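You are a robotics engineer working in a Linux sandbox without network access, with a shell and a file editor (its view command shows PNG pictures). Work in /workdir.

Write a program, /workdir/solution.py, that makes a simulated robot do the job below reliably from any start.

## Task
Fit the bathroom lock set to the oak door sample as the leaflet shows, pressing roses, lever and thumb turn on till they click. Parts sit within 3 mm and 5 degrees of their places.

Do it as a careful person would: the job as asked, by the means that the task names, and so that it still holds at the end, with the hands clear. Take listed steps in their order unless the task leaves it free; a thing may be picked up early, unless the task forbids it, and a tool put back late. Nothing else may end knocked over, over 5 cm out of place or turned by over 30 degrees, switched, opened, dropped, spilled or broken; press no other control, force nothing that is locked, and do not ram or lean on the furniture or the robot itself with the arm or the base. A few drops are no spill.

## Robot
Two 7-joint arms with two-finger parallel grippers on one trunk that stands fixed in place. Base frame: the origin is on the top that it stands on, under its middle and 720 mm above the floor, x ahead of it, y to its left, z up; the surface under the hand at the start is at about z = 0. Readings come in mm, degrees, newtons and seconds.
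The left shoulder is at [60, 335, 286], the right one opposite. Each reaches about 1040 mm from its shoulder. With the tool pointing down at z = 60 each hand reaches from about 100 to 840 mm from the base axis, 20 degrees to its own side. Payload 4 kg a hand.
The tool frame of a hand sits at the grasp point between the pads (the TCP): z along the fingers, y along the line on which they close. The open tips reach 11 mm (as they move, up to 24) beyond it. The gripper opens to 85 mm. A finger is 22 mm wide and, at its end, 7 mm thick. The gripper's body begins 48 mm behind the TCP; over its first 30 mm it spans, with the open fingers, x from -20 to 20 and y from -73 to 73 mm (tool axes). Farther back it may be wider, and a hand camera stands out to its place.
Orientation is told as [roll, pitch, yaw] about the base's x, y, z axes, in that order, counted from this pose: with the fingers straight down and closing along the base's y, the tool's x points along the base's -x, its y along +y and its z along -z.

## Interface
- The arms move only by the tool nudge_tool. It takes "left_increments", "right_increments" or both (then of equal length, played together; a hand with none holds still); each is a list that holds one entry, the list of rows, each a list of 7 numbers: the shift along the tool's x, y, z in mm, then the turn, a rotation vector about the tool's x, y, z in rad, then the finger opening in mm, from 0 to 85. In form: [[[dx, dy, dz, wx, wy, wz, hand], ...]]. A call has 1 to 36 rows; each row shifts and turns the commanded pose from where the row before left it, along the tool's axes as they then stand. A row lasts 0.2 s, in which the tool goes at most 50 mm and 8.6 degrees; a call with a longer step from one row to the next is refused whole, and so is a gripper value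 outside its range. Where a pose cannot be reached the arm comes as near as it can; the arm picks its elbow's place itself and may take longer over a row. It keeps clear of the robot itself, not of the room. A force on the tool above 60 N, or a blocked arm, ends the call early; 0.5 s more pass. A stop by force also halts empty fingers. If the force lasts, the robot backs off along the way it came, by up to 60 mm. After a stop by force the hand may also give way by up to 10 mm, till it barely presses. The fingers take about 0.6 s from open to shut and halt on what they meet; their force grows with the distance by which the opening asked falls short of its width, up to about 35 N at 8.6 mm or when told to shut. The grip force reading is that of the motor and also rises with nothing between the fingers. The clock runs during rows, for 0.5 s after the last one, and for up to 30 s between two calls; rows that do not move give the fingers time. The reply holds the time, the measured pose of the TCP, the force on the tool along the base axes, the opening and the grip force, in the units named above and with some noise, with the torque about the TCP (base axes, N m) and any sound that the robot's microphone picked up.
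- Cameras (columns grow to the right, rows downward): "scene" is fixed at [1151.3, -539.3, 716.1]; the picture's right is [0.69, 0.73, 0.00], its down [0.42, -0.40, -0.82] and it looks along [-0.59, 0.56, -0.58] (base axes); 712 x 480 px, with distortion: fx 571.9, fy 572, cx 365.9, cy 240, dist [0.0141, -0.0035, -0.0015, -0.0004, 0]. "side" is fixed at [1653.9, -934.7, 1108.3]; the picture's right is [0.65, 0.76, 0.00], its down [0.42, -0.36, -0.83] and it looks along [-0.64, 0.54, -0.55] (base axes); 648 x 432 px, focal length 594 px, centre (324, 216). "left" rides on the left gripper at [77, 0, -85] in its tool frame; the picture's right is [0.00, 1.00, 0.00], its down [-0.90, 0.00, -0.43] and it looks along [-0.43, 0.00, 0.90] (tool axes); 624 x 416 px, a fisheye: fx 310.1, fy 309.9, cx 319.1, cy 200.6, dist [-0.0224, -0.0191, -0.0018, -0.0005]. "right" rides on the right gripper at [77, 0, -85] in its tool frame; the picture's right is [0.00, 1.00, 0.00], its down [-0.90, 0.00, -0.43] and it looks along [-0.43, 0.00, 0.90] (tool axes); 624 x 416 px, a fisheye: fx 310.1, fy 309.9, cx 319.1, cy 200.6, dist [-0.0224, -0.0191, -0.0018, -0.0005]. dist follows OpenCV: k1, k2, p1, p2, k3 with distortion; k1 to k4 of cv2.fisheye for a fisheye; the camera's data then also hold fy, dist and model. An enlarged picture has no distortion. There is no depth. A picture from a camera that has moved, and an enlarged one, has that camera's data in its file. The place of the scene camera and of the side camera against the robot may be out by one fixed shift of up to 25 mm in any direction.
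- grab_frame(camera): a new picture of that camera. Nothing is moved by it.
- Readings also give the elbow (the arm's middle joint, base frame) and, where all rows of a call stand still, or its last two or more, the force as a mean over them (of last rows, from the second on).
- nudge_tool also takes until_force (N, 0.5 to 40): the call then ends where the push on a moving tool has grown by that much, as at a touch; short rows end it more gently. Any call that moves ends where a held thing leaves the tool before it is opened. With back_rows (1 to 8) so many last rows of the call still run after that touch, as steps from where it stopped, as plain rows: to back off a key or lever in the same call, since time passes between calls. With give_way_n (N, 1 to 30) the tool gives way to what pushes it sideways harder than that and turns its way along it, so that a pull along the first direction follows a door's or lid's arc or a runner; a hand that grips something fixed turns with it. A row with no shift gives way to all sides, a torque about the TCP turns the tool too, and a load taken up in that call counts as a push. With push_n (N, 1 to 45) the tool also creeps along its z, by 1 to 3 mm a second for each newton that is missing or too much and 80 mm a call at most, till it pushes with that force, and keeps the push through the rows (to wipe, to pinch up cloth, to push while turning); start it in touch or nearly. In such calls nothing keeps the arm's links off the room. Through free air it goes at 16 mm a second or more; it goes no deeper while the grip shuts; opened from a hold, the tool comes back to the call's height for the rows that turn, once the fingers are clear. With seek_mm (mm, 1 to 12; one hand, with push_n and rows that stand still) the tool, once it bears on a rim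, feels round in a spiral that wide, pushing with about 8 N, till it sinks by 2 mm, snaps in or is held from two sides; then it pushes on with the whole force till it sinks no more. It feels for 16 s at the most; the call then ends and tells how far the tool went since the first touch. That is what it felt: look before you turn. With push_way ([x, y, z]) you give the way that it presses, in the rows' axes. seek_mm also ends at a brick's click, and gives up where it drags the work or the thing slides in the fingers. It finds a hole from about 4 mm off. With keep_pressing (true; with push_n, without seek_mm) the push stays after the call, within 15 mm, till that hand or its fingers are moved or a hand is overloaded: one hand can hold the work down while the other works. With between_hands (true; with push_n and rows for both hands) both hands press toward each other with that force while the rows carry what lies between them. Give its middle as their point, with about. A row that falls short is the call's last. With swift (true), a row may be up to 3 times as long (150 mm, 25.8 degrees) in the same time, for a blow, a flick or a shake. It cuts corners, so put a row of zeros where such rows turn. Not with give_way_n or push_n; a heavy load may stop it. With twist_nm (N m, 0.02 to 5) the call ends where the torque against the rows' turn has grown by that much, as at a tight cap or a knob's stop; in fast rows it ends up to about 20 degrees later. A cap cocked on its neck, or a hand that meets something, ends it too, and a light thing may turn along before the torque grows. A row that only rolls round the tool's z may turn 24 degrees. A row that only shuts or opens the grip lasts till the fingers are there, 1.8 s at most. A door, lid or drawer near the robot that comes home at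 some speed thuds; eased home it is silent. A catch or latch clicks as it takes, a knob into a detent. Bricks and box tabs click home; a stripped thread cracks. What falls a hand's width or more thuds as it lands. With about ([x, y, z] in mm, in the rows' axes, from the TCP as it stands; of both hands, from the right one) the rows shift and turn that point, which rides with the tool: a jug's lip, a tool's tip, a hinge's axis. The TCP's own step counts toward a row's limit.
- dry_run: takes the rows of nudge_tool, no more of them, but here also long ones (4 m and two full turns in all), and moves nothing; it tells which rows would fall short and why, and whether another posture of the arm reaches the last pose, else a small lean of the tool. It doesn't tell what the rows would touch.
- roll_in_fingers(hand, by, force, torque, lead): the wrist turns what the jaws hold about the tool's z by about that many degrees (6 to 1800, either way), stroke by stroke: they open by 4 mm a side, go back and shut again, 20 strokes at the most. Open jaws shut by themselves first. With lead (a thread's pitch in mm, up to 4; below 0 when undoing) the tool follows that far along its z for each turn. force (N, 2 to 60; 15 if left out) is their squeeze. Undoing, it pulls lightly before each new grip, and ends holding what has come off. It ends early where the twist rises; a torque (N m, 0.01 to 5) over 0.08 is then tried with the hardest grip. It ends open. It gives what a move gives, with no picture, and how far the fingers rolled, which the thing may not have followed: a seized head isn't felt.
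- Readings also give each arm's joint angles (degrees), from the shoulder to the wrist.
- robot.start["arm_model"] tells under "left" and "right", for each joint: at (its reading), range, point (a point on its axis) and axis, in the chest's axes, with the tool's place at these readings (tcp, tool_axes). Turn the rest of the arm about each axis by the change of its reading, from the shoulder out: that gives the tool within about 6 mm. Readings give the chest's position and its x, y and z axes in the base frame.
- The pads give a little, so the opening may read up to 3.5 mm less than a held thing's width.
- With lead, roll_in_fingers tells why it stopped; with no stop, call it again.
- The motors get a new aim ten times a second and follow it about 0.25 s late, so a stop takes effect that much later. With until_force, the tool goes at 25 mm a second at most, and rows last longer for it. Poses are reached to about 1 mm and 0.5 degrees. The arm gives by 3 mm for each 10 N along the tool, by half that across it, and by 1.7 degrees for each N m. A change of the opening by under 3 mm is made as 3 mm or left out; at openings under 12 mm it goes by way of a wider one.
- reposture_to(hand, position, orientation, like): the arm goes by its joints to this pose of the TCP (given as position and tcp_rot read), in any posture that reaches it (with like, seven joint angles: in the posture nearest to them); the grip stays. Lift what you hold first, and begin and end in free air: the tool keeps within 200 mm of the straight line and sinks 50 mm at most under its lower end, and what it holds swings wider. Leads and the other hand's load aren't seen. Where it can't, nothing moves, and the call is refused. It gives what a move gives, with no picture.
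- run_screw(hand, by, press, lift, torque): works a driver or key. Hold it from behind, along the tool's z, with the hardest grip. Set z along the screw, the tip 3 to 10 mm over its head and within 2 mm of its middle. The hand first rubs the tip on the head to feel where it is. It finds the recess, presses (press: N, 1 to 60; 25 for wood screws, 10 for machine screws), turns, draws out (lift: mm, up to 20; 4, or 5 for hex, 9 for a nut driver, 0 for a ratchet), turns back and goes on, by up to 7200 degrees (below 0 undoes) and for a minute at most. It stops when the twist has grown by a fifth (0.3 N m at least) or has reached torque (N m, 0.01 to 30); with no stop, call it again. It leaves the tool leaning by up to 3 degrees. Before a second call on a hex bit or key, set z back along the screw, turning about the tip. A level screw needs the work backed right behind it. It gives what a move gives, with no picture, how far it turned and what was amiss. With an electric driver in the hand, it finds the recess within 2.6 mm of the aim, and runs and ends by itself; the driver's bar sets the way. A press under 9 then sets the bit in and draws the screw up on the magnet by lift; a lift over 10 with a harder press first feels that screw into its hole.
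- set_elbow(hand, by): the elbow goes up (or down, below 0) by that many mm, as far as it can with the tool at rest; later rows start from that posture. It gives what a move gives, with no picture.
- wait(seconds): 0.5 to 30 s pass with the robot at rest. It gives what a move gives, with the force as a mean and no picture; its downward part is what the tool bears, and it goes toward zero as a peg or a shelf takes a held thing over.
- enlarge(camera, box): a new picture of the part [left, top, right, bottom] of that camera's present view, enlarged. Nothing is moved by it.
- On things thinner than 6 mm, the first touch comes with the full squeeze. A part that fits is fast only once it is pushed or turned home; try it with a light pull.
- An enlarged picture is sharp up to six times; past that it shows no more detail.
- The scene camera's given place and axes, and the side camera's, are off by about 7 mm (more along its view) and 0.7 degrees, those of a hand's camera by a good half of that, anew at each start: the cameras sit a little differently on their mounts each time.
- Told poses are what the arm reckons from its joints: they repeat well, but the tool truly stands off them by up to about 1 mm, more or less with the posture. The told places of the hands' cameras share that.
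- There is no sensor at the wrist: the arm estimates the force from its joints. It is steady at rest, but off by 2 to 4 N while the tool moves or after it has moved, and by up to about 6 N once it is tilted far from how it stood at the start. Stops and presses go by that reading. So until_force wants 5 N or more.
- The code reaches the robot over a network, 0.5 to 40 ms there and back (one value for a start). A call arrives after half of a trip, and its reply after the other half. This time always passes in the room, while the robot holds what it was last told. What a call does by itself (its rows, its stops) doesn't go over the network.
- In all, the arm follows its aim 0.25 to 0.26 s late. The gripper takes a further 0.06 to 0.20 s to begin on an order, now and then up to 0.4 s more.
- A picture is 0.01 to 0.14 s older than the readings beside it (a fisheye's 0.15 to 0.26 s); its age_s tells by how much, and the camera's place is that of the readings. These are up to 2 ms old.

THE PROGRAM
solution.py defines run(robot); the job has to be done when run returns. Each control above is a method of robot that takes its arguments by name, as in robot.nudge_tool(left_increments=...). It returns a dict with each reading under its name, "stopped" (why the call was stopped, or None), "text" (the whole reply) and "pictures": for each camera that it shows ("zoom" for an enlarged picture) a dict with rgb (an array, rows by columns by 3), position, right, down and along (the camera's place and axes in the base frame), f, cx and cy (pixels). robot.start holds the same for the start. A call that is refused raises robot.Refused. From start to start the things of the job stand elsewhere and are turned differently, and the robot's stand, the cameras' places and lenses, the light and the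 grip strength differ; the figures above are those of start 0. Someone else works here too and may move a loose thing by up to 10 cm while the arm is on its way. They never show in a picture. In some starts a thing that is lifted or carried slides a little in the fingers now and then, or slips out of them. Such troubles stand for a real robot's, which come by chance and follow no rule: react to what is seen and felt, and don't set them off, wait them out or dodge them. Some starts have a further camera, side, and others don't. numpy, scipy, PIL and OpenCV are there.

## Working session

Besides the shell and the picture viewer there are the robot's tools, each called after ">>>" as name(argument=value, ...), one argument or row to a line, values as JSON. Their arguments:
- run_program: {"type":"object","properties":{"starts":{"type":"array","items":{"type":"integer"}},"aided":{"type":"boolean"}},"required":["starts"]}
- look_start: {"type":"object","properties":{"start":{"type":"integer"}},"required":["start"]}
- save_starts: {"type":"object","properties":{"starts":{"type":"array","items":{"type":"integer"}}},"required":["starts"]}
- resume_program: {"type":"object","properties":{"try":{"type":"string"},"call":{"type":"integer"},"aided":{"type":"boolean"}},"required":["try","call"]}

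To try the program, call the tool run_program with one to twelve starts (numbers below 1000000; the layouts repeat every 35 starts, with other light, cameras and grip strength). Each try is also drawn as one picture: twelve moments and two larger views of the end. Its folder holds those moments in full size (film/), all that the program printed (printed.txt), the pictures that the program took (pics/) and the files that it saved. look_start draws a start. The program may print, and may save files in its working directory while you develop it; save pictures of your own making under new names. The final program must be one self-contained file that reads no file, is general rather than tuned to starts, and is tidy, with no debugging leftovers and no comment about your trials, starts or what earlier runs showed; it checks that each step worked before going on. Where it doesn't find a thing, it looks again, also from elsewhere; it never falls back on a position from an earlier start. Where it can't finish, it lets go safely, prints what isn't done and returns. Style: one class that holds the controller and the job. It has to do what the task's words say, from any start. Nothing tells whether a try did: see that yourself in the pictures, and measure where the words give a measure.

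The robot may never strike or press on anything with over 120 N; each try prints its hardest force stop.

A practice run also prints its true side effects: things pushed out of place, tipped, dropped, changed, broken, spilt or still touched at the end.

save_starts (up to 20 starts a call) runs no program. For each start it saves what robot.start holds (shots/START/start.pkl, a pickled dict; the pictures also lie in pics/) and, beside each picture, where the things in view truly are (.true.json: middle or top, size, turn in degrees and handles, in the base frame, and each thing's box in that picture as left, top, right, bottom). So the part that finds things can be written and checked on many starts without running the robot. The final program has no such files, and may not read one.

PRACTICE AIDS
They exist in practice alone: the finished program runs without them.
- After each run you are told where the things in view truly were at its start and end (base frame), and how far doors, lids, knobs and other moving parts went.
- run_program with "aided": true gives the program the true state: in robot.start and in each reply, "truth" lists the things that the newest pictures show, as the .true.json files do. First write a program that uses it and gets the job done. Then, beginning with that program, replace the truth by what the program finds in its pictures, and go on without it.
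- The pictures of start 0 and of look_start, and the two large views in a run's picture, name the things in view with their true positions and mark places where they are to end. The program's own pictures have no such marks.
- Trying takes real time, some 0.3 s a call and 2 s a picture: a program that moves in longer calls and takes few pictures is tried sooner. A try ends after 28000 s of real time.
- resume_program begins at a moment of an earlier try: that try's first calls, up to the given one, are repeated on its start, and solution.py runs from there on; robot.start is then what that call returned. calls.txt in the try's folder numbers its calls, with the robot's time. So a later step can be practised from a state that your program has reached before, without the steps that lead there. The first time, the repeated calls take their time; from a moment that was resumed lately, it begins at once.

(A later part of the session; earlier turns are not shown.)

```bash
cd /workdir && cat src/25_kin.py src/30_vision.py src/35_find.py
```

```text
# ---------------------------------------------------------------- arm kinematics (degrees)

def arm_chain(model, chest):
    axes = unit(model['axis'])
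    cross = np.array([np.cross(np.eye(3), a) for a in axes])
    low, high = np.array(model['range']).T
    tool_axes = Rotation.from_matrix(np.array(model['tool_axes']).T).as_matrix()
    return SimpleNamespace(zero=np.array(model['at']), axes=axes, points=np.add(model['point'], chest), cross=cross,
                           square=cross @ cross, low=low, high=high, tool=pose(np.add(model['tcp'], chest), tool_axes))


def forward(chain, q):
    """Tool poses, joint points and joint axes for many postures."""
    angle = np.radians(q - chain.zero)[:, :, None, None]
    turns = np.eye(3) + np.sin(angle) * chain.cross + (1 - np.cos(angle)) * chain.square
    m = np.tile(np.eye(4), (len(q), 1, 1))
    points, axes = np.empty((2, len(q), 7, 3))
    for i in range(7):
        points[:, i] = m[:, :3, :3] @ chain.points[i] + m[:, :3, 3]
        axes[:, i] = m[:, :3, :3] @ chain.axes[i]
        m[:, :3, :3] = m[:, :3, :3] @ turns[:, i]
        m[:, :3, 3] = points[:, i] - m[:, :3, :3] @ chain.points[i]
    return m @ chain.tool, points, axes


def limit_room(chain, q):
    return np.minimum(q - chain.low, chain.high - q)


def inverse(chain, goals, q, rounds=30, comfort=True):
    """Postures that reach the goals from the seeds q, and which of them got there.
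    With comfort, the spare freedom lifts the elbow and keeps the joints off their ends."""
    q = np.array(q, float)
    for k in range(rounds + 1):
        tool, points, axes = forward(chain, q)
        spin = Rotation.from_matrix(goals[..., :3, :3] @ tool[:, :3, :3].transpose(0, 2, 1))
        error = np.c_[(goals[..., :3, 3] - tool[:, :3, 3]) / 300, spin.as_rotvec()]
        if k == rounds:
            return q, (norm(error, axis=1) < 0.004) & (limit_room(chain, q).min(1) > 3)
        jt = np.concatenate([np.cross(axes, tool[:, None, :3, 3] - points) / 300, axes], 2)
        wish = np.zeros_like(q)
        if comfort and 4 < k < rounds - 5:
            inward = np.sign(chain.low + chain.high - 2 * q)
            wish = 0.45 * inward * np.clip(1 - limit_room(chain, q) / 35, 0, 1.2) ** 2
            wish[:, :3] += np.cross(axes[:, :3], points[:, 3:4] - points[:, :3])[:, :, 2] / 900
        j = jt.transpose(0, 2, 1)
        step = wish + (jt @ np.linalg.solve(j @ jt + 5e-4 * np.eye(6), error[..., None] - j @ wish[..., None]))[..., 0]
        q += np.degrees(step / np.maximum(1, np.abs(step).max(1, keepdims=True) / 0.6))
        q[:, 3] = np.maximum(q[:, 3], 6)
        if comfort:
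            q = (q + 180) % 360 - 180


def seeds(chain, goals, now):
    """For each goal: the present posture, and elbow-up ones with the wrist bent either way."""
    wrist = goals[:, :3, 3] - 310 * goals[:, :3, 2] - chain.points[0]
    heading = np.degrees(np.arctan2(wrist[:, 1], wrist[:, 0])) * chain.axes[0, 2]
    found = [np.tile(now, (len(goals), 1))]
    for swing, bend in ((0, 60), (0, -60), (35, 60), (-35, 60)):
        found.append(np.tile([0.0, 25, swing, 95, 0, bend, 0], (len(goals), 1)))
        found[-1][:, 0] = heading - 0.7 * swing * chain.axes[0, 2] * chain.axes[2, 2] / abs(chain.axes[2, 2])
    return np.stack(found, 1)


def strain(chain, q):
    """How awkward postures are: joints near their ends, a stretched arm, a low or swung elbow."""
    _, points, _ = forward(chain, q)
    shoulder, elbow, wrist = points[:, 1], points[:, 3], points[:, 5]
    flat = np.abs(unit(np.cross(elbow - shoulder, wrist - shoulder))[:, 2])
    ends = (np.clip(1 - limit_room(chain, q) / 28, 0, 1) ** 2).sum(1)
    return 5 * ends + 1.5 * flat ** 2 + np.clip((330 - elbow[:, 2]) / 60, 0, None) + (np.abs(q[:, 4]) > 130)


def arm_balls(points):
    """Centres of balls that cover upper arm, forearm and wrist, from the joint points."""
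    chain = [(1, 3, 6), (3, 5, 6), (5, 6, 3)]
    return np.concatenate([points[:, a, None] + np.linspace(0, 1, n + 1)[1:, None]
                           * (points[:, b] - points[:, a])[:, None] for a, b, n in chain], 1)


def between(a, b, step=45.0, degrees=8.0):
    """Poses on the straight way from a (left out) to b."""
    spin = untwist(inv(a) @ b)[3:]
    way = b[:3, 3] - a[:3, 3]
    count = int(max(1, np.ceil(norm(way) / step), np.ceil(norm(spin) / degrees)))
    return [pose(way * k / count) @ a @ twist(np.r_[0, 0, 0, spin * k / count]) for k in range(1, count + 1)]


def follow(chain, q, start, goal):
    """The postures in which straight moves from the start poses leave the arm, and which can be made."""
    count = len(between(start[0], goal[0], 30))
    spin = Rotation.from_matrix(goal[:, :3, :3] @ start[:, :3, :3].swapaxes(1, 2)).as_rotvec()
    good = np.ones(len(q), bool)
    for share in np.arange(1, count + 1) / count:
        step = start + share * (goal - start)
        step[:, :3, :3] = Rotation.from_rotvec(share * spin).as_matrix() @ start[:, :3, :3]
        q, reached = inverse(chain, step, q, 3, False)
        good &= reached
    return q, good


# ---------------------------------------------------------------- pictures

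def as_view(picture, camera):
    """A picture with the pose of its camera (x right, y down, z along)."""
    lens = picture['dist'] if picture.get('model') == 'fisheye' else None
    return SimpleNamespace(rgb=picture['rgb'], camera=camera, f=float(picture['f']), lens=lens, blurs={},
                           centre=np.array([picture['cx'], picture['cy']], float), screens=[], slack=0.4)


def told_camera(picture):
    return frame(picture['position'], picture['along'], picture['down'])


def pixels(view, points):
    """Pixels of points that are given in the camera's axes."""
    if view.lens is None:
        return view.centre + view.f * points[..., :2] / np.maximum(points[..., 2:], 1e-3)
    angle = np.minimum(np.arccos(unit(points)[..., 2:]), 1.4)
    return view.centre + view.f * unit(points[..., :2]) * angle * np.polyval([*view.lens[::-1], 1], angle ** 2)


def project(view, points):
    return pixels(view, moved(inv(view.camera), points))


def rays(view, uv):
    return np.concatenate([(uv - view.centre) / view.f, np.ones_like(uv[..., :1])], -1)


def within(view, uv, margin=2):
    return ((uv > margin) & (uv < np.array(view.rgb.shape[1::-1]) - 1 - margin)).all(-1)


def sample(image, uv):
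    flat = uv.reshape(-1, uv.shape[-2], 2).astype(np.float32)
    values = cv2.remap(image, flat, None, cv2.INTER_LINEAR, borderMode=cv2.BORDER_REPLICATE)
    return values.reshape(uv.shape[:-1] + image.shape[2:])


def blurred(view, level):
    """Brightness and two colour differences, smoothed for steps of 2 ** level pixels."""
    if level not in view.blurs:
        mix = np.array([[0.33, 0.34, 0.33], [1.2, -1.2, 0.0], [0.0, 0.9, -0.9]], np.float32)
        view.blurs[level] = cv2.GaussianBlur(view.rgb.astype(np.float32) @ mix.T, (0, 0), 0.7 * 2 ** level)
    return view.blurs[level]


def find_edges(model, view, to_camera, reach, screens=()):
    """Looks across each visible edge, reach mm to either side, for the step in the picture."""
    screens = placed(inv(to_camera) @ inv(view.camera), [*view.screens, *screens])
    p, t, index = visible_edges(model, inv(to_camera)[:3, 3], screens)
    c = moved(to_camera, p)
    uv = pixels(view, c)
    keep = within(view, uv, 5) & (c[:, 2] > 20)
    if keep.sum() < 4:
        return None
    p, t, c, uv = p[keep], t[keep], c[keep], uv[keep]
    along = unit(pixels(view, c + 0.1 * t @ to_camera[:3, :3].T) - uv)
    across = along[:, ::-1] * [1, -1]
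    span = max(reach * view.f / np.median(c[:, 2]), 2.5)
    level = int(np.clip(np.round(np.log2(span / 9)), 0, 3))
    step = 0.5 * 2 ** level
    count = int(span / step) + 3
    offsets = step * np.arange(-count, count + 1)
    grid = uv[:, None] + offsets[:, None] * across[:, None]
    image = blurred(view, level)
    middle, before, after = (sample(image, grid + k * 4 * step * along[:, None]) for k in (0, -1, 1))
    profile = (middle + before + after) / 3
    slope = norm(profile[:, 4:] - profile[:, :-4], axis=2)
    oblique = norm(after - before, axis=2)[:, 2:-2]
    slope = np.maximum(slope - 0.3 * oblique, 0) / (0.5 + profile[:, 2:-2, 0] / 240)
    a, b, d = slope[:, :-2], slope[:, 1:-1], slope[:, 2:]
    peak = (b >= a) & (b > d) & (b > 3)
    at = offsets[3:-3] + step * (a - d) / (2 * np.minimum(a - 2 * b + d, -1e-6)) * peak
    strength = np.where(peak, b / (b + 14), 0)
    planes = unit(np.cross(rays(view, uv), rays(view, uv + along)))
    slide = -(planes[:, :2] * across).sum(1) * c[:, 2] / view.f
    return SimpleNamespace(points=p, planes=planes, offsets=at * slide[:, None], strength=strength,
                           index=index[keep], pixel=np.median(c[:, 2]) / view.f, uv=uv)


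def fit(model, views, place, spread, reaches=(3, 1.5, 0.8), screens=()):
    """Finds the numbers x, expected within the spread, for which the model's edges best match
    the views. place(x, view) gives the model's pose in the view's camera. Each view may also
    be off by its slack. Returns x and how well the edges matched (0 to 1)."""
    count = len(spread)
    prior = np.r_[spread, [v.slack for v in views for _ in 'xy']] ** -2.0
    x = np.zeros(len(prior))

    def posed(x, k):
        return shift(*x[count + 2 * k:count + 2 * k + 2]) @ place(x[:count], views[k])

    match = 0.0
    for reach in reaches:
        last = [(k, e) for k, v in enumerate(views) if (e := find_edges(model, v, posed(x, k), reach, screens))]
        for width in reach * np.array([0.8, 0.55, 0.4, 0.3, 0.22]):
            normal, gradient, hits = np.diag(prior), prior * x, []
            for k, e in last:
                m = posed(x, k)
                rows = (e.planes[:, :, None] * np.c_[e.points, np.ones(len(e.points))][:, None]).reshape(-1, 12)
                misses = (rows @ m[:3].ravel())[:, None] + e.offsets
                soft = max(width, 0.9 * e.pixel)
                votes = e.strength / (1 + (misses / soft) ** 2) ** 2
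                best = votes.argmax(1)[:, None]
                miss, vote = (np.take_along_axis(a, best, 1)[:, 0] for a in (misses, votes))
                columns = np.r_[:count, count + 2 * k, count + 2 * k + 1]
                steps = 1e-3 * np.eye(len(x))[columns]
                jacobian = rows @ np.array([(posed(x + s, k) - m)[:3].ravel() / 1e-3 for s in steps]).T
                weighted = jacobian.T * vote / (1.5 * soft) ** 2
                normal[np.ix_(columns, columns)] += weighted @ jacobian
                gradient[columns] += weighted @ miss
                hits.append(vote)
            x -= np.linalg.solve(normal, gradient)
            match = float(np.concatenate(hits).mean()) if hits else 0.0
    return x[:count], match


def fit_pose(model, views, guess, spread=(5, 5, 5, 8, 8, 8), reaches=(3, 1.5, 0.8), screens=()):
    """The model's pose near the guess; the spread is along its own axes, about its middle."""
    middle = pose(model.middle)
    before, after = guess @ middle, inv(middle)
    x, match = fit(model, views, lambda x, v: inv(v.camera) @ before @ twist(x) @ after, spread, reaches, screens)
    return before @ twist(x) @ after, match


# ---------------------------------------------------------------- finding the fixed things

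def ramp(value, low, high):
    return np.clip((value - low) / (high - low), 0, 1)


def ground(xs, ys, z, step):
    x, y = np.meshgrid(np.arange(*xs, step), np.arange(*ys, step))
    return np.dstack([x, y, np.full(x.shape, float(z))])


def log_colours(view):
    """Log brightness, redness and yellowness of each pixel."""
    r, g, b = np.moveaxis(np.log(cv2.GaussianBlur(view.rgb.astype(np.float32), (0, 0), 1.0) + 8), 2, 0)
    return np.dstack([(r + g + b) / 3, r - g, g - b])


def tones(view):
    """The log colours counted from the table's, which is the commonest reddish one."""
    image = log_colours(view)
    uv = project(view, ground((100, 800), (-350, 350), 0, 8).reshape(-1, 3))
    uv = uv[within(view, uv)]
    values = sample(image, uv[None])[0] if len(uv) > 50 else image[::5, ::5].reshape(-1, 3)
    values = values[values[:, 0] >= min(np.log(50), np.median(values[:, 0]))]
    hue = values[:, 1] - values[:, 2]
    return image - np.median(values[hue >= np.percentile(hue, 65)], 0)


def likeness(tone, middle, spread):
    return np.exp(-0.5 * (((tone - np.float32(middle)) / np.float32(spread)) ** 2).sum(-1))


def find_station(views, near=None):
    """A rough pose of the door, from its wooden top, its two boards and the table round them."""
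    step, corner = 8, np.array([-400, -900])
    local = ground((-416, 417), (-416, 417), 0, step)
    surfaces = ((DOOR_TOP, (0.55, -0.07, 0.10), (0.25, 0.05, 0.06)), (10, (0.5, -0.11, 0.19), (0.28, 0.05, 0.07)),
                (0, (0.0, 0.0, 0.0), (0.3, 0.05, 0.05)))
    layers = np.zeros((3, 225, 225), np.float32)
    for view in views:
        tone = tones(view)
        for layer, (height, middle, spread) in zip(layers, surfaces):
            uv = project(view, ground((corner[0], 1400), (corner[1], 900), height, step))
            layer += sample(likeness(tone, middle, spread), uv) * within(view, uv)
    places = ground((corner[0], 1400), (corner[1], 900), 0, step)
    if near is None:
        headings, allowed = range(0, 360, 3), norm(places - (350, 0, 0), axis=2) < 550
    else:
        headings, allowed = heading_of(near) + np.arange(-10, 11, 2), norm(places - near[:3, 3], axis=2) < 75
    best = (-np.inf, None)
    for heading in headings:
        turned = moved(turn(Z, -heading), local)
        to_door, to_boards = distance(DOOR.solids, turned + 40 * Z), distance(BOARDS, turned + 3 * Z)
        masks = to_door < 0, to_boards < 0, (0 < to_boards) & (to_boards < 40) & (to_door > 30)
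        score = sum(cv2.filter2D(layer, -1, np.float32(mask / mask.sum()), borderType=cv2.BORDER_CONSTANT)
                    for layer, mask in zip(layers, masks)) * allowed
        if score.max() > best[0]:
            best = score.max(), pose(places.reshape(-1, 3)[score.argmax()]) @ turn(Z, heading)
    return best[1]


def heading_of(m):
    return np.degrees(np.arctan2(m[1, 0], m[0, 0]))


def find_leaflet(views, door):
    """The pose of the leaflet's stand, from its white face, and how well its edges match."""
    rim = LEAFLET.edges[::6, :3]
    outward = unit(rim - rim.mean(0))
    poses = np.array([door @ shift(x, y) @ turn(Z, a)
                      for x in range(200, 450, 10) for y in range(170, 320, 10) for a in range(-12, 13, 3)])
    score = np.zeros(len(poses))
    for view in views:
        tone = tones(view)
        white = ramp(tone[..., 0], 0.3, 0.6) * ramp(-tone[..., 1], 0.12, 0.2) * ramp(-tone[..., 2], -0.08, 0.0)
        inner, outer = (project(view, carried(poses, rim + k * outward)) for k in (-9, 14))
        score += ((sample(white, inner) - sample(white, outer)) * within(view, inner) * within(view, outer)).sum(1)
    guess = poses[score.argmax()]
    return fit_pose(LEAFLET, views, guess, (15, 15, 1, 0.3, 0.3, 4), (12, 6, 3))
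```

```bash
cd /workdir && cat src/40_parts.py src/45_grasps.py
```

```text
# ---------------------------------------------------------------- finding the loose parts

SURE = 0.47


def floor_at(door, points):
    """The height of what a part lies on there, the low boards aside."""
    return DOOR_TOP * (distance(DOOR.solids, moved(inv(door), points) * (1, 1, 0) + 40 * Z) < 0)


def read_metal(view, door, furniture):
    """Adds maps to the view: for steel and for brass, the evidence for and against it in each pixel.
    Pixels whose background is not plain table or board count neither way."""
    size = view.rgb.shape[1::-1]
    coarse = (size[0] // 5, size[1] // 5)
    uv = (np.dstack(np.meshgrid(*map(np.arange, coarse))) + 0.5) * size / coarse - 0.5
    eye, sights = view.camera[:3, 3], rays(view, uv.reshape(-1, 2)) @ view.camera[:3, :3].T
    spots, above = (eye + sights * (eye[2] - z) / np.maximum(-sights[:, 2:], 1e-3) for z in (6, DOOR_TOP + 9))
    on_door = floor_at(door, above) > 0
    spots[on_door] = above[on_door]
    local = moved(inv(door), spots)
    known = (distance([WORKTOP], local) < 0) | on_door
    large = [s for s in furniture if s.half.min() > 10.5 or s.half.max() > 150] + view.screens
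    known[known] = ~hidden(large, spots[known], eye, -8)
    to_board = distance(BOARDS, local - 3 * Z)
    near_board = (to_board < 16) | on_door | hidden(RACKS, local, moved(inv(door), eye))
    _, red, yellow = np.moveaxis(log_colours(view), 2, 0)

    def usual(image, where, otherwise):
        values = cv2.resize(image, coarse, interpolation=cv2.INTER_AREA).ravel()[known & where]
        return np.median(values) if len(values) > 60 else otherwise

    def spread_out(values, operation):
        return cv2.resize(operation(np.float32(values).reshape(coarse[::-1]), np.ones((3, 3))), size)

    warmth = min(usual(red + yellow, ~near_board, 0.38), usual(red + yellow, to_board < -2, 0.38))
    table = usual(yellow, ~near_board, 0.15)
    board = usual(yellow, to_board < -2, table + 0.3)
    lit = ramp(view.rgb.max(2), 40, 70)
    steel = ramp(warmth - red - yellow, 0.08, 0.21) * lit
    brass = ramp(yellow - spread_out(np.where(near_board, board, table), cv2.dilate), 0.13, 0.3) * lit
    weight = spread_out(known, cv2.erode)[..., None]
    view.metal = {name: np.float32(np.dstack([m, 1 - m]) * weight) for name, m in (('steel', steel), ('brass', brass))}
    return view


def edge_distances(view):
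    """For eight directions, each pixel's distance from a faint and from a clear edge that runs that way."""
    if 'edges' not in view.blurs:
        image = blurred(view, 0.5)
        dx, dy = (cv2.Sobel(image, -1, *d) / (0.5 + image[..., :1] / 240) for d in ((1, 0), (0, 1)))
        strongest = (dx ** 2 + dy ** 2).argmax(2)[..., None]
        dx, dy = (np.take_along_axis(d, strongest, 2)[..., 0] for d in (dx, dy))
        heading = np.arctan2(dx, -dy) * 8 / np.pi
        found = [cv2.Canny(np.int16(dx), np.int16(dy), 0.7 * level, level, L2gradient=True) > 0 for level in (22, 70)]
        view.blurs['edges'] = np.array([np.dstack([
            cv2.distanceTransform(np.uint8(~(edges & (np.abs((heading - k + 4) % 8 - 4) < 1.1))), cv2.DIST_L2, 3)
            for edges in found]) for k in range(8)], np.float16)
    return view.blurs['edges']


def metal_spots(views, door, colour):
    """Patches of the worktop where the views agree on seeing that metal, the clearest first."""
    grid = moved(door, ground(*((c - h, c + h) for c, h in zip(WORKTOP.frame[:2, 3], WORKTOP.half)), 0, 3))
    grid[..., 2] = floor_at(door, grid)
    best = np.zeros(grid.shape[:2], np.float32)
    for height in (12, 20, 30):
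        seen = np.zeros(grid.shape[:2] + (2,), np.float32)
        for view in views:
            uv = project(view, grid + height * Z)
            seen += sample(view.metal[colour], uv) * within(view, uv)[..., None]
        best = np.maximum(best, cv2.GaussianBlur(seen[..., 0] / (seen.sum(2) + 0.3), (0, 0), 1.5))
    count, labels = cv2.connectedComponents(np.uint8(best > 0.3))
    blobs = sorted((labels == k for k in range(1, count)), key=lambda blob: -best[blob].sum())
    return [grid[blob] for blob in blobs if blob.sum() >= 8]


def aspects(model):
    """What shows of the model from all round: edge points, their tangents, face points, their normals."""
    if not hasattr(model, 'aspects'):
        k = np.arange(200) + 0.5
        sights = np.c_[np.cos(2.4 * k), np.sin(2.4 * k), 0 * k] * np.sqrt(1 - (1 - k / 100) ** 2)[:, None] + (1 - k / 100)[:, None] * Z
        tables, areas = [], []
        for sight in sights:
            p, t, _ = visible_edges(model, model.middle + 300 * sight)
            flat = model.points @ frame(0 * Z, sight, X + 0.37 * Y)[:3, :3]
            order = np.argsort(-flat[:, 2] - 2 * model.normals @ sight)
            shown = order[np.unique(np.floor(flat[order, :2] / 3.5) @ (1, 1000), return_index=True)[1]]
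            edge, face = (np.linspace(0, n - 1, 90).astype(int) for n in (len(p), len(shown)))
            tables.append([p[edge], t[edge], model.points[shown[face]], model.normals[shown[face]]])
            areas.append(len(shown))
        model.aspects = sights, np.float32(tables), np.array(areas) / max(areas)
    return model.aspects


def agreement(model, views, poses, blur):
    """How well the model in each pose agrees with the views, in edges and in colour, give or take blur mm.
    Sides that lack the colour count little against it, since they mirror the table."""
    sights, tables, areas = aspects(model)
    middles, total = moved_by_each(poses, model.middle), np.zeros(len(poses))
    for view in views:
        to_eye = view.camera[:3, 3] - middles
        aspect = ((to_eye[:, None] @ poses[:, :3, :3])[:, 0] @ sights.T).argmax(1)
        scale = view.f / norm(to_eye.mean(0))
        to_camera = np.float32(inv(view.camera) @ poses)
        turned = (tables[aspect].reshape(len(poses), -1, 3) @ to_camera[:, :3, :3].swapaxes(1, 2)).reshape(len(poses), 4, -1, 3)
        edge, face = (turned[:, i] + to_camera[:, None, :3, 3] for i in (0, 2))
        uv, ahead, inner = (np.float32(view.centre) + np.float32(view.f) * p[..., :2] / p[..., 2:] for p in (edge, edge + turned[:, 1], face))
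        heading = np.rint(np.arctan2(ahead[..., 1] - uv[..., 1], ahead[..., 0] - uv[..., 0]) * 8 / np.pi).astype(int) % 8
        column, row = (np.clip(uv[..., i] + 0.5, 0, view.rgb.shape[1 - i] - 1).astype(int) for i in (0, 1))
        misses = np.float32(edge_distances(view)[heading, row, column]) / max(blur * scale, 1.2)
        key = model.colour, round(blur * scale / 2 + 0.5)
        if key not in view.blurs:
            view.blurs[key] = cv2.GaussianBlur(view.metal[model.colour], (0, 0), key[1])
        seen = cv2.remap(view.blurs[key], inner, None, cv2.INTER_LINEAR)
        upward = np.clip(0.25 + turned[:, 3] @ np.float32(view.camera[2, :3]), 0.1, 1)
        total += (1 / (1 + misses ** 2)).mean((1, 2)) + 0.6 * areas[aspect] * (seen[..., 0] - upward * seen[..., 1]).mean(1)
    lowest = (poses[:, 2, :3] @ model.points[::5].T).min(1) + poses[:, 2, 3]
    return total / len(views) - 0.01 * np.maximum(np.minimum(np.abs(lowest - 9), np.abs(lowest - 9 - DOOR_TOP)) - 10, 0)


def moved_by_each(poses, point):
    return poses[:, :3, :3] @ point + poses[:, :3, 3]


def likely_poses(model, views, spots, random, lean):
    """Poses over the spots that agree best with the views, climbed to from random ones, unlike each other."""
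    count = 4000
    upward = random.uniform(np.cos(np.radians(lean)), 1, count)
    angles = np.c_[random.uniform(0, 2 * np.pi, count), np.arccos(upward), random.uniform(0, 2 * np.pi, count)]
    turns = Rotation.from_euler('ZYZ', angles).as_matrix()
    middles = (spots[random.integers(len(spots), size=count)] + spots[random.integers(len(spots), size=count)]) / 2
    middles[:, 2] += random.uniform(0, 14, count) - ((model.points[::7] - model.middle) @ turns[:, 2].T).min(0)

    def as_poses():
        poses = np.tile(np.eye(4), (len(turns), 1, 1))
        poses[:, :3, :3], poses[:, :3, 3] = turns, middles - turns @ model.middle
        return poses

    best = np.argsort(-agreement(model, views, as_poses(), 6))
    for keep, blur, step in ((300, 5, 5), (200, 4, 4), (150, 3, 3), (120, 2.5, 2.5), (100, 2, 2), (80, 1.5, 1.5), (60, 1.2, 1), (40, 1, 0.7)):
        turns, middles = np.repeat(turns[best[:keep]], 12, 0), np.repeat(middles[best[:keep]], 12, 0)
        noise = random.normal(0, step, (keep, 12, 6)) * (random.random((keep, 12, 6)) < 0.5)
        noise[:, 0] = 0
        noise = noise.reshape(-1, 6)
        turns = turns @ Rotation.from_rotvec(noise[:, 3:] / model.arms).as_matrix()
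        middles = middles + noise[:, :3] * (1, 1, 0.6)
        toppled = turns[:, 2, 2] < np.cos(np.radians(min(lean + 10, 180)))
        scores = (agreement(model, views, as_poses(), blur) - toppled).reshape(keep, 12)
        best = (np.arange(keep) * 12 + scores.argmax(1))[np.argsort(-scores.max(1))]
    found = []
    for m in as_poses()[best]:
        if all(unlike(model, m, other) > 2.5 for other in found):
            found.append(m)
    return found


def unlike(model, a, b):
    """How far the model's surface in one pose stands out of the model in the other."""
    return float(np.percentile(distance(model.solids, moved(inv(a) @ b, model.points[::5])), 97))


def settle(model, views, guess, furniture=(), reaches=(4, 2, 1, 0.7)):
    """Fits the edges near the guess; gives how well the model then agrees with the views, and its pose."""
    m, match = fit_pose(model, views, guess, (5, 5, 5, 10, 10, 10), reaches, furniture)
    return (match + agreement(model, views, m[None], 0.8)[0]) / 2, m


def bedded(model, m, supports):
    """The pose raised or lowered a little, so that the part rests on what is under it."""
    gap = distance(supports, moved(m, model.points[model.normals @ m[2, :3] < -0.5])).min()
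    return shift(z=-gap) @ m if abs(gap) < 3.5 else m


def search(model, views, spots, random, furniture, lean=None, tries=6):
    guesses = likely_poses(model, views, spots, random, lean or model.lean)
    return max((settle(model, views, m, furniture) for m in guesses[:tries]), key=lambda found: found[0])


def clearest(views, point, door, count=3):
    """The views that show the surroundings of the point best."""
    ring, worth, body = point + 25 * np.array([X, -X, Y, -Y, 0 * Z]), [], placed(door, DOOR.solids)
    ring = np.r_[ring[distance(body, ring) > 8], [point]]
    for view in views:
        uv, eye = project(view, ring), view.camera[:3, 3]
        seen = sample(view.metal['steel'], uv[None])[0].sum(1) * within(view, uv, 20) * ~hidden(body, ring, eye)
        worth.append(seen.mean() ** 2 * min(1.3, view.f / norm(point - eye)))
    return [views[k] for k in np.argsort(worth)[::-1][:count] if worth[k] > max(0.12, 0.35 * max(worth))]


def unclaimed(patch, parts):
    taken = [s for name, m in parts.items() for s in placed(m, shape_of(name).solids)]
    return patch[np.min([distance(taken, patch + z * Z) for z in (10, 25, 45)], 0) > 10]


def identify(names, known, views, door, furniture, random, tumbled):
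    """Poses for the named parts. Distinctive shapes go first; each takes the patches that it explains."""
    patches = {colour: metal_spots(views, door, colour) for colour in ('steel', 'brass')}
    found, tried = dict(known), {}
    for name in sorted(names, key=lambda n: (n in SPINDLE_RACK, n == 'thumb turn', n == 'lever', n == 'latch')):
        model, best = shape_of(name), (SURE, None)
        for k, patch in enumerate(patches[model.colour]):
            patch = unclaimed(patch, found)
            seen_by = clearest(views, patch.mean(0) + 15 * Z, door) if len(patch) > len(model.points) / 18 else None
            if not seen_by:
                continue
            key = id(model), k, len(patch)
            if key not in tried:
                leans = {model.lean, 180 if tumbled else model.lean}
                score, m = max((search(model, seen_by, patch, random, furniture, lean, 4) for lean in leans), key=lambda entry: entry[0])
                covered = np.min([distance(placed(m, model.solids), patch + z * Z) for z in (10, 25)], 0) < 12
                tried[key] = score - 0.15 * (1 - covered.mean()), m
            best = max(best, tried[key], key=lambda entry: entry[0])
        if best[1] is not None:
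            found[name] = best[1]
    return found


# ---------------------------------------------------------------- grasps (tool poses in a part's axes)

Grasp = namedtuple('Grasp', 'pose width cost fits')


def around(axis, vector, step=15):
    return [moved(turn(axis, a), vector) for a in range(0, 180, step)]


def from_above(point, closing, width, depth, tilts, cost=0.0):
    """Grasps both ways round and tilted about the closing line, with the fingers' lowest corner depth below the point."""
    for way, tilt in product((1, -1), sorted({k * t for t in tilts for k in (1, -1)})):
        angle = np.radians(abs(tilt))
        beyond = (depth - 11 * np.sin(angle)) / np.cos(angle)
        m = frame(point, -Z, way * closing) @ turn(Y, tilt) @ shift(z=beyond - tip_reach(width))
        yield Grasp(m, width, cost + abs(tilt) / 14, True)


def pads_only(name, grasp):
    """Whether the hand keeps clear of the part, but for its pads."""
    gap = grasp.width + 4
    points = hand_skin(gap) + (tip_reach(grasp.width) - tip_reach(gap)) * Z
    return distance(shape_of(name).solids, moved(grasp.pose, points)).min() > 1.2


@lru_cache
def fitting_grasps(name):
    """The grasps in which a part can be put into its seat."""
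    if name in TUBES:
        grasps = [g._replace(cost=g.cost + 1.5 * (g.pose[1, 0] > 0))
                  for y in (17, 20, 24) for g in from_above(y * Y, X, 20, 6.5, (0, 10, 20), (y - 17) / 5)]
    elif name in SPINDLE_RACK:
        width, _, length = 2 * shape_of(name).solids[0].half
        grasps = [g for closing in (X, Y) for g in from_above((length - 7) * Z, closing, int(width), 6.5, (0, 12, 24))]
    elif name == 'lever':
        grasps = from_above((0, 8, 40.5), X, 18, 12.5, (0, 10))
    elif name == 'thumb turn':
        grasps = from_above(26 * Z, X, 9, 6, (0, 10))
    else:
        grasps = [g for closing in around(Z, X) for g in from_above(4.5 * Z, closing, 52, 3.2, (0, 10, 19))]
    return [g for g in grasps if pads_only(name, g)]


def pinch_lines(name):
    """Middle, direction and length of lines along which a part can be pinched, and how poor a hold that is."""
    if name in TUBES:
        plate = int(2 * shape_of(name).solids[1].half[0])
        lines = [(y * Y, way, width, abs(y - 35) / 30) for y in (20, 35, 50, 66) for way, width in ((X, 20), (Z, 16))]
        return lines + [(1.5 * Y, X, plate, 3)] + [(35.5 * Y, Y, 75, 2)] * (name == 'bolt')
    if name in SPINDLE_RACK:
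        width, _, length = 2 * shape_of(name).solids[0].half
        return [(share * length * Z, way, int(width), 0) for share in (0.15, 0.35, 0.5, 0.65, 0.85) for way in (X, Y)]
    if name == 'lever':
        return ([((0, y, 40.5), way, 18, abs(y - 60) / 25) for y in range(18, 110, 15) for way in around(Y, X, 10)]
                + [(16 * Z, way, 21, 2.5) for way in around(Z, X, 10)])
    if name == 'thumb turn':
        return ([(23 * Z, Y, 36, 0), (26 * Z, X, 9, 1), (16.5 * Z, Z, 32, 2)]
                + [(z * Z, way, 23, 1) for z in (7, 11) for way in around(Z, X, 10)])
    return [(4 * Z, way, 52, 0) for way in around(Z, X)]


def rough_grasps(name, part):
    """Grasps that serve only to lift a part that lies in the given pose."""
    down = -part[2, :3]
    for point, closing, width, cost in pinch_lines(name):
        if abs(closing @ down) < 0.4:
            for way, lean, depth, side in product((1, -1), range(-55, 56, 11), (min(2.5, width / 4), 4.5, 7), (0, -6, 6)):
                across = frame(point, down - (closing @ down) * closing, way * closing)
                m = across @ turn(Y, lean) @ shift(side, 0, depth - tip_reach(width))
                yield Grasp(m, width, cost + abs(lean) / 25 + 5 / depth + abs(side) / 8 - 0.7, False)


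def hand_gap(tools, gap, solids):
    """For each tool pose, how far a hand with that finger gap keeps from the solids."""
    points = hand_skin(round(gap))
    coarse = 3.0 * (points[:, 2] < tip_reach(round(gap)) - 26)
    return np.concatenate([(clearance(solids, carried(some, points), 16) - coarse).min(1)
                           for some in np.array_split(tools, len(tools) // 100 + 1)])


def spread_for(width, play):
    return min(width + 2 * play, OPEN)


def approach_room(tool, width, obstacles):
    """The widest opening with which the hand gets to the tool pose, and the room that it has; or None."""
    if hand_gap(tool[None], width, obstacles + [TABLE])[0] > 1.2:
        for play in (9, 6, 4):
            way_in = np.array([tool @ shift(z=-back) for back in (0, 8, 20, 50)])
            if hand_gap(way_in, spread_for(width, play), obstacles + [TABLE]).min() > 1.2:
                return spread_for(width, play), hand_gap(way_in[1:], spread_for(width, play), obstacles).min()
    return None


def takeovers(name, grip, width):
    """The fitting grasps that a second hand can take while the first holds the part in that grip:
    each with its cost and with the symmetry that it goes by."""
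    giver = placed(grip, fingers(round(width)) + fingers(min(round(width) + 14, OPEN)) + PALM)
    found = []
    for symmetry, g in product(shape_of(name).symmetries, fitting_grasps(name)):
        tool = symmetry @ g.pose
        if tool[:3, 2] @ grip[:3, 2] > 0.75:
            continue
        room = hand_gap(tool[None], g.width, giver)[0]
        if room > 2:
            way_in = np.array([tool @ shift(z=-back) for back in (0, 12, 30)])
            way_out = np.array([grip @ shift(z=-back) for back in (12, 30)])
            room = min(room, hand_gap(way_in, spread_for(g.width, 6), giver).min(),
                       hand_gap(way_out, spread_for(width, 7), placed(tool, fingers(g.width) + PALM)).min())
        if room > 2:
            found.append((g.cost + 2 * ramp(room, 8, 2), symmetry, g))
    return sorted(found, key=lambda entry: entry[0])


def suits_fitting(name, grip, width):
    """Whether the part can be put in and pressed home from this grip."""
    off_axis = norm(moved(grip, tip_reach(width) * Z)[:2])
    return width == fitting_grasps(name)[0].width and grip[2, 2] < -0.85 and (name in TUBES or off_axis < 16)
```

```bash
cd /workdir && cat src/50_robot.py src/60_look.py
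```

```text
# ---------------------------------------------------------------- the controller and the job

HANDS = ('left', 'right')
OTHER = dict(zip(HANDS, HANDS[::-1]))
CLUTTER, LIFT, LOOK_FROM, STANDOFF, HOVER, RELEASE = 45.0, 100.0, 100.0, 55.0, 10.0, 12.0
TOUCH = 7.0
HANDOVER, RELAY = 6.0, 14.0
SURVEY = np.array([(-280, -90, 10), (-260, 160, 10), (20, 190, 10), (20, -130, 10), (310, -110, 10), (330, 70, 10)])
BEHIND = box((-900, -190), (-900, 900), (-700, 1500))


class Setback(Exception):
    """A step did not work out."""


class Refusal(Setback):
    """The robot would not do as asked, and has not moved."""


class LockFitter:
    def __init__(self, robot):
        self.robot, self.now = robot, robot.start
        self.random = np.random.default_rng(0)
        self.chains = {h: arm_chain(self.now['arm_model'][h], self.now['chest position']) for h in HANDS}
        self.cameras = {name: as_view(p, told_camera(p)) for name, p in self.now['pictures'].items()}
        self.mounts = {h: inv(self.tool(h)) @ self.cameras[h].camera for h in HANDS}
        self.fixes = {name: np.eye(4) for name in self.cameras}
        self.aims = {h: self.tool(h) for h in HANDS}
        self.openings = {h: OPEN for h in HANDS}
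        self.loads = {h: None for h in HANDS}
        self.margin = 50.0
        self.sounds = []
        self.door = self.leaflet = None
        self.scene_agrees, self.surveys = False, 0
        self.parts, self.fitted, self.clicked = {}, [], {}

    # ------------------------------------------------------------ readings

    def call(self, control, **arguments):
        try:
            reply = getattr(self.robot, control)(**arguments)
        except self.robot.Refused as refusal:
            raise Refusal(f'{control} was refused: {refusal}')
        if 'left_position' in reply:
            self.now = reply
        if reply.get('heard'):
            self.sounds.append(str(reply['heard']))
        return reply

    def tool(self, hand):
        axes = Rotation.from_euler('xyz', self.now[hand + '_tcp_rot'], degrees=True).as_matrix()
        return pose(self.now[hand + '_position'], axes) @ DOWN

    def joints(self, hand):
        return np.array(self.now[hand + '_joint angles'], float)

    def gap(self, hand):
        return self.now[hand + '_finger_gap']

    # ------------------------------------------------------------ what is in the way

    def furniture(self):
        leaflet = placed(self.door, [LEAFLET_ZONE]) if self.leaflet is None else placed(self.leaflet, LEAFLET.solids)
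        return placed(self.door, FIXTURES + LADDER) + leaflet + MAST + [BEHIND]

    def things(self, *without):
        held = [load.name for load in self.loads.values() if load]
        return [s for name, m in self.parts.items() if name not in (*without, *held)
                for s in placed(m, shape_of(name).solids)]

    def column(self, hand):
        shoulder = self.chains[hand].points[1]
        return [rod(shoulder * (1, 1, 0), shoulder + ARM_RADIUS * Z, ARM_RADIUS + 5)]

    def arm_solids(self, hand, q=None, bare=False):
        """An arm with its column, hand and load, as it stands or in the posture q."""
        tools, points, _ = forward(self.chains[hand], np.array([self.joints(hand) if q is None else q]))
        p, load = points[0], self.loads[hand]
        solids = placed(tools[0], fingers(round(self.gap(hand))) + PALM)
        solids += placed(tools[0] @ load.pose, shape_of(load.name).solids) if load and not bare else []
        for a, b in ((p[0] * (1, 1, 0), p[1]), (p[1], p[3]), (p[3], p[5]), (p[5], p[6])):
            end = ARM_RADIUS * unit(b - a)
            solids.append(rod(a - end, b + end, ARM_RADIUS, ARM_RADIUS - 5))
        return solids

    def arm_room(self, hand, q, other):
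        """How far the links keep from the surroundings, the other arm and their own hand."""
        tools, points, _ = forward(self.chains[hand], q)
        centres = arm_balls(points)
        room = np.minimum(clearance(self.furniture() + other, centres, 130), centres[..., 2] - CLUTTER) - ARM_RADIUS
        column = points[:, 1, None] * np.c_[np.ones((5, 2)), np.linspace(0.2, 1, 5)]
        own = np.concatenate([column, centres[:, :5]], 1)
        palm = carried(tools, [(0, 0, -30), (30, 0, -110), (0, 0, -190), (0, 0, -300)])
        return np.minimum(room.min(1), norm(own[:, :, None] - palm[:, None], axis=3).min((1, 2)) - 125)

    def hand_room(self, hand, tools, other):
        """How far the hand and its load keep from everything, loose things on the table included."""
        cover, load = hand_balls(round(self.gap(hand))), self.loads[hand]
        if load:
            cover = np.concatenate([cover, balls(placed(load.pose, shape_of(load.name).solids), 20)])
        centres = carried(tools, cover[:, :3])
        room = np.minimum(clearance(self.furniture() + self.things() + other, centres, 110), centres[..., 2] - CLUTTER)
        return (room - cover[:, 3]).min(1)

    def room(self, hand, q):
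        other = self.arm_solids(OTHER[hand])
        tools = forward(self.chains[hand], q)[0]
        return np.c_[self.arm_room(hand, q, other), self.hand_room(hand, tools, other)]

    # ------------------------------------------------------------ moving

    def postures(self, hand, goals, other=None):
        """The best posture for each tool pose, and its cost (infinite where there is none)."""
        chain, now = self.chains[hand], self.joints(hand)
        starts = seeds(chain, goals, now)
        q, reached = inverse(chain, np.repeat(goals, starts.shape[1], 0), starts.reshape(-1, 7))
        cost = np.full(len(q), np.inf)
        if reached.any():
            found = q[reached]
            room = self.arm_room(hand, found, self.arm_solids(OTHER[hand]) if other is None else other)
            effort = strain(chain, found) + np.abs(found - now).max(1) / 150 + ramp(room, 45, 15)
            cost[reached] = np.where(room > 15, effort, np.inf)
        pick = np.arange(len(goals)) * starts.shape[1] + cost.reshape(len(goals), -1).argmin(1)
        return q[pick], cost[pick]

    def route(self, hand, goal, margin, retreat):
        """Postures that lead to the goal along straight lines in joint space, or None. From tight
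        ends the way has to gain room by retreat mm for each degree, until it has the margin."""
        chain, start = self.chains[hand], self.joints(hand)
        ends = np.array([start, goal])
        at_ends = self.room(hand, ends) - 4

        def free(q):
            needed = (at_ends + retreat * np.abs(q[:, None] - ends).max(2)[..., None]).min(1)
            return (self.room(hand, q) >= np.minimum(needed, margin)).all(1)

        def linked(a, b):
            count = int(np.abs(b - a) @ (0.4, 0.4, 0.3, 0.35, 0.2, 0.2, 0.1)) + 2
            way = a + np.r_[1:count, 0.25, 0.5, count - 0.5, count - 0.25][:, None] / count * (b - a)
            return free(way[::4]).all() and free(way).all()

        if linked(start, goal):
            return [goal]
        from_start, to_goal = [], []
        for spread in (8, 16, 28, 45):
            vias = start + self.random.uniform(0, 1, (200, 1)) * (goal - start) + self.random.normal(0, spread, (200, 7))
            vias = vias[(limit_room(chain, vias).min(1) > 8) & (strain(chain, vias) < 6)]
            vias = vias[free(vias)] if len(vias) else vias
            for via in sorted(vias, key=lambda v: norm(v - ends, axis=1).sum())[:30]:
                first, second = linked(start, via), linked(via, goal)
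                if first and second:
                    return [via, goal]
                from_start += [via] * bool(first)
                to_goal += [via] * bool(second)
            for a, b in sorted(product(from_start, to_goal), key=lambda pair: norm(pair[0] - pair[1]))[:25]:
                if linked(a, b):
                    return [a, b, goal]
        return None

    def swing(self, hand, q, goal=None):
        """Goes straight in joint space, in as many pieces as the robot's own limits for that ask."""
        way = np.linspace(self.joints(hand), q, 21)
        tools = forward(self.chains[hand], way)[0]
        track, goal = tools[:, :3, 3], tools[-1] if goal is None else goal
        if min(track[[0, -1], 2]) - track[:, 2].min() < 35 and norm(track - np.linspace(track[0], track[-1], 21), axis=1).max() < 150:
            try:
                reply = self.call('reposture_to', hand=hand, position=goal[:3, 3].tolist(), like=q.tolist(),
                                  orientation=euler_angles(goal @ DOWN))
            except Refusal:
                if np.abs(way[-1] - way[0]).max() < 15:
                    return self.move(hand, tools[10], goal)
            else:
                self.aims[hand] = goal
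                return self.arrive(hand, reply)
        self.swing(hand, way[10])
        self.swing(hand, q, goal)

    def arrive(self, hand, reply):
        """Checks a move through free air, and keeps the reckoned commanded pose true."""
        off = untwist(inv(self.aims[hand]) @ self.tool(hand))
        close = not reply['stopped'] and norm(off[:3]) < 2.5 and norm(off[3:]) < 1.5
        self.aims[hand] = self.aims[hand] @ twist(0.3 * off) if close else self.tool(hand)
        if reply['stopped'] or norm(off[:3]) > 25 or norm(off[3:]) > 6:
            raise Setback(f"the {hand} hand did not arrive: {reply['stopped'] or 'it fell short'}")
        return close

    def travel(self, hand, q, goal=None):
        way = self.route(hand, q, self.margin, 0.5) or self.route(hand, q, 12, 0.1)
        if way is None:
            raise Setback(f'the {hand} arm finds no free way')
        for via in way[:-1]:
            self.swing(hand, via)
        self.swing(hand, q, goal)

    def rows(self, hand, goals, step=45.0, **options):
        """One nudge_tool call that runs straight from goal to goal."""
        poses = [self.aims[hand]]
        for goal in goals:
            poses += between(poses[-1], goal, max(step, norm(goal[:3, 3] - poses[-1][:3, 3]) * len(goals) / 34))
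        steps = [untwist(inv(a) @ b) for a, b in zip(poses, poses[1:])]
        table = [[*s[:3].tolist(), *np.radians(s[3:]).tolist(), float(self.openings[hand])] for s in steps]
        self.aims[hand] = poses[-1]
        return self.call('nudge_tool', **{hand + '_increments': [table]}, **options)

    def move(self, hand, *goals, step=40.0):
        if not self.arrive(hand, self.rows(hand, goals, step)):
            self.arrive(hand, self.rows(hand, goals[-1:], step))

    def feel(self, hand, goal, force, step=4.0):
        """Moves until the push has grown by the force, and tells whether it did."""
        start = self.aims[hand]
        touched = bool(self.rows(hand, [goal], step, until_force=force)['stopped'])
        if touched:
            way = goal[:3, 3] - start[:3, 3]
            share = (self.tool(hand) - start)[:3, 3] @ way / (way @ way)
            self.aims[hand] = pose(share * way) @ start @ twist(np.r_[0, 0, 0, share * untwist(inv(start) @ goal)[3:]])
        return touched

    def jaws(self, hand, opening):
        self.openings[hand] = min(opening, OPEN)
        self.rows(hand, [self.aims[hand]])
        return self.gap(hand)

    def rest_posture(self, hand):
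        """Folded back over its own shoulder, or as near to that as the surroundings allow."""
        q = np.tile([0.0, -20, 0, 104, 0, 96, np.clip(self.joints(hand)[6], -90, 90)], (5, 1))
        q[:, 0] = np.arange(0, 50, 10) * (1 if hand == 'left' else -1)
        room = np.minimum(self.arm_room(hand, q, []), self.hand_room(hand, forward(self.chains[hand], q)[0], []))
        return q[np.minimum(room, 35).argmax()]

    def rest(self, hand):
        q = self.rest_posture(hand)
        if np.abs(q - self.joints(hand))[:6].max() > 12:
            self.travel(hand, q)

    # ------------------------------------------------------------ looking

    def camera_pose(self, camera):
        told = self.tool(camera) @ self.mounts[camera] if camera in HANDS else self.cameras[camera].camera
        return told @ self.fixes[camera]

    def photo(self, camera, point, radius):
        """An enlarged picture of a ball round the point."""
        whole = self.cameras[camera]
        local = moved(inv(self.camera_pose(camera)), point)
        middle, size = pixels(whole, local), np.array(whole.rgb.shape[1::-1])
        if local[2] < 20 or not within(whole, middle, -40):
            raise Setback(f'the {camera} camera does not face that way')
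        half = max(whole.f * np.arctan(radius / norm(local)), 45)
        low, high = np.clip(middle - half, 0, size - 60), np.clip(middle + half, 60, size)
        if camera in HANDS:
            self.call('wait', seconds=0.5)
        picture = self.call('enlarge', camera=camera, box=[int(v) for v in (*low, *high)])['pictures']['zoom']
        view = as_view(picture, told_camera(picture) @ self.fixes[camera])
        view.name, view.slack = camera, 0.4 if camera in HANDS else 2.5
        view.screens = [s for h in HANDS for s in
                        (placed(self.tool(h), fingers(round(self.gap(h)))) + self.column(h) if h == camera else self.arm_solids(h, bare=True))]
        return view

    def viewpoint(self, hand, point, distances, leans, earlier=(), roll=0, without=(), along=None, keep_clear=()):
        """Cost, posture and tool pose for a clear look at the point: from another side than the earlier
        views, with the wrist rolled against theirs, and along a given line, as far as these are asked for."""
        sights = [moved(turn(Z, a + 7 * lean) @ turn(Y, lean), -Z) for lean in leans for a in range(0, 360, 45 if lean else 360)]
        eyes = np.array([point - d * s for s in sights for d in distances])
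        ring = point + 22 * np.array([X, -X, Y, -Y, 0.3 * Z])
        other = self.arm_solids(OTHER[hand]) + list(keep_clear)
        blockers = self.furniture() + self.things(*without) + self.arm_solids(OTHER[hand], bare=True)
        ring = ring[distance(blockers, ring) > 1]
        blind = np.array([hidden(blockers, ring, eye).sum() for eye in eyes], float)
        for view in earlier:
            blind += 6 * ramp(unit(point - eyes) @ unit(point - view.camera[:3, 3]), np.cos(0.7), np.cos(0.35))
        if along is not None:
            blind += 6 * (1 - np.abs(unit(point - eyes) @ along))
        to_tool = inv(self.mounts[hand] @ self.fixes[hand] @ turn(X, 11 if along is None else -3))
        tools = np.array([frame(eye, point - eye, X + 0.1 * Y) @ turn(Z, a) @ to_tool for eye in eyes for a in range(0, 360, 45)])
        cost = np.repeat(blind, 8)
        for view in earlier:
            seen = tools @ self.mounts[hand]
            cost += roll * np.clip(seen[:, :3, 0] @ view.camera[:3, 0], 0.3, 1)
        usable = np.flatnonzero(self.hand_room(hand, tools, other) > self.margin)
        if not len(usable):
            return np.inf, None, None
        q, effort = self.postures(hand, tools[usable], other)
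        best = (effort + cost[usable]).argmin()
        return effort[best] + cost[usable[best]], q[best], tools[usable[best]]

    def face(self, hand, point, distances, leans, **wishes):
        cost, q, tool = self.viewpoint(hand, point, distances, leans, **wishes)
        if not np.isfinite(cost):
            raise Setback(f'the {hand} hand finds no place to look from')
        self.travel(hand, q, tool)

    def look(self, hand, point, radius, distances, leans, **wishes):
        self.face(hand, point, distances, leans, **wishes)
        return self.photo(hand, point, radius)

    def find_door(self):
        """Finds the door sample roughly from afar, and confirms it with a hand's camera."""
        views = list(self.cameras.values())
        for hand in ('right', 'left', 'right'):
            self.door = find_station(views)
            self.parts = {name: self.door @ m for name, m in SPINDLE_RACK.items()}
            view = self.look(hand, moved(self.door, (0, 40, 40)), 380, (400, 450), (0, 20, 35))
            door, match = fit_pose(STATION, [view], find_station([view], self.door), (9, 9, 4, 0.5, 0.5, 2), (12, 6, 3, 2))
            if match > 0.3:
                self.door = door
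                return view
            self.rest(hand)
            pictures = {name: self.call('grab_frame', camera=name)['pictures'][name] for name in self.cameras}
            views = [view] + [as_view(p, told_camera(p)) for p in pictures.values()]
        raise Setback('the door sample is nowhere to be seen')

    def calibrate(self, hand, views):
        """Finds how the hand's camera really sits, from looks at the door with the wrist turned."""
        self.rest(OTHER[hand])
        own = []
        for leans in ((0, 15), (40,), (30, 45), (20, 40)):
            own.append(self.look(hand, moved(self.door, (0, 50, 55)), 135, (250, 290), leans, earlier=own, roll=4))
        views += own
        door = shift(*self.door[:2, 3]) @ turn(Z, heading_of(self.door))

        def place(x, view):
            return inv(view.camera @ twist(x[6:12] if view.name == 'left' else x[12:])) @ door @ twist(x[:6])

        x, match = fit(STATION, views, place, [6, 6, 0.7, 0.1, 0.1, 1.5] + 2 * [4, 4, 4, 0.5, 0.5, 0.5], (10, 6, 3, 1.5, 1, 0.7))
        if match < 0.25:
            raise Setback(f'the {hand} camera does not agree with itself')
        self.door = door @ twist(x[:6])
        for name, fix in zip(HANDS, (twist(x[6:12]), twist(x[12:]))):
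            self.fixes[name] = self.fixes[name] @ fix
            for view in views:
                view.camera = view.camera @ fix if view.name == name else view.camera
        return match
```

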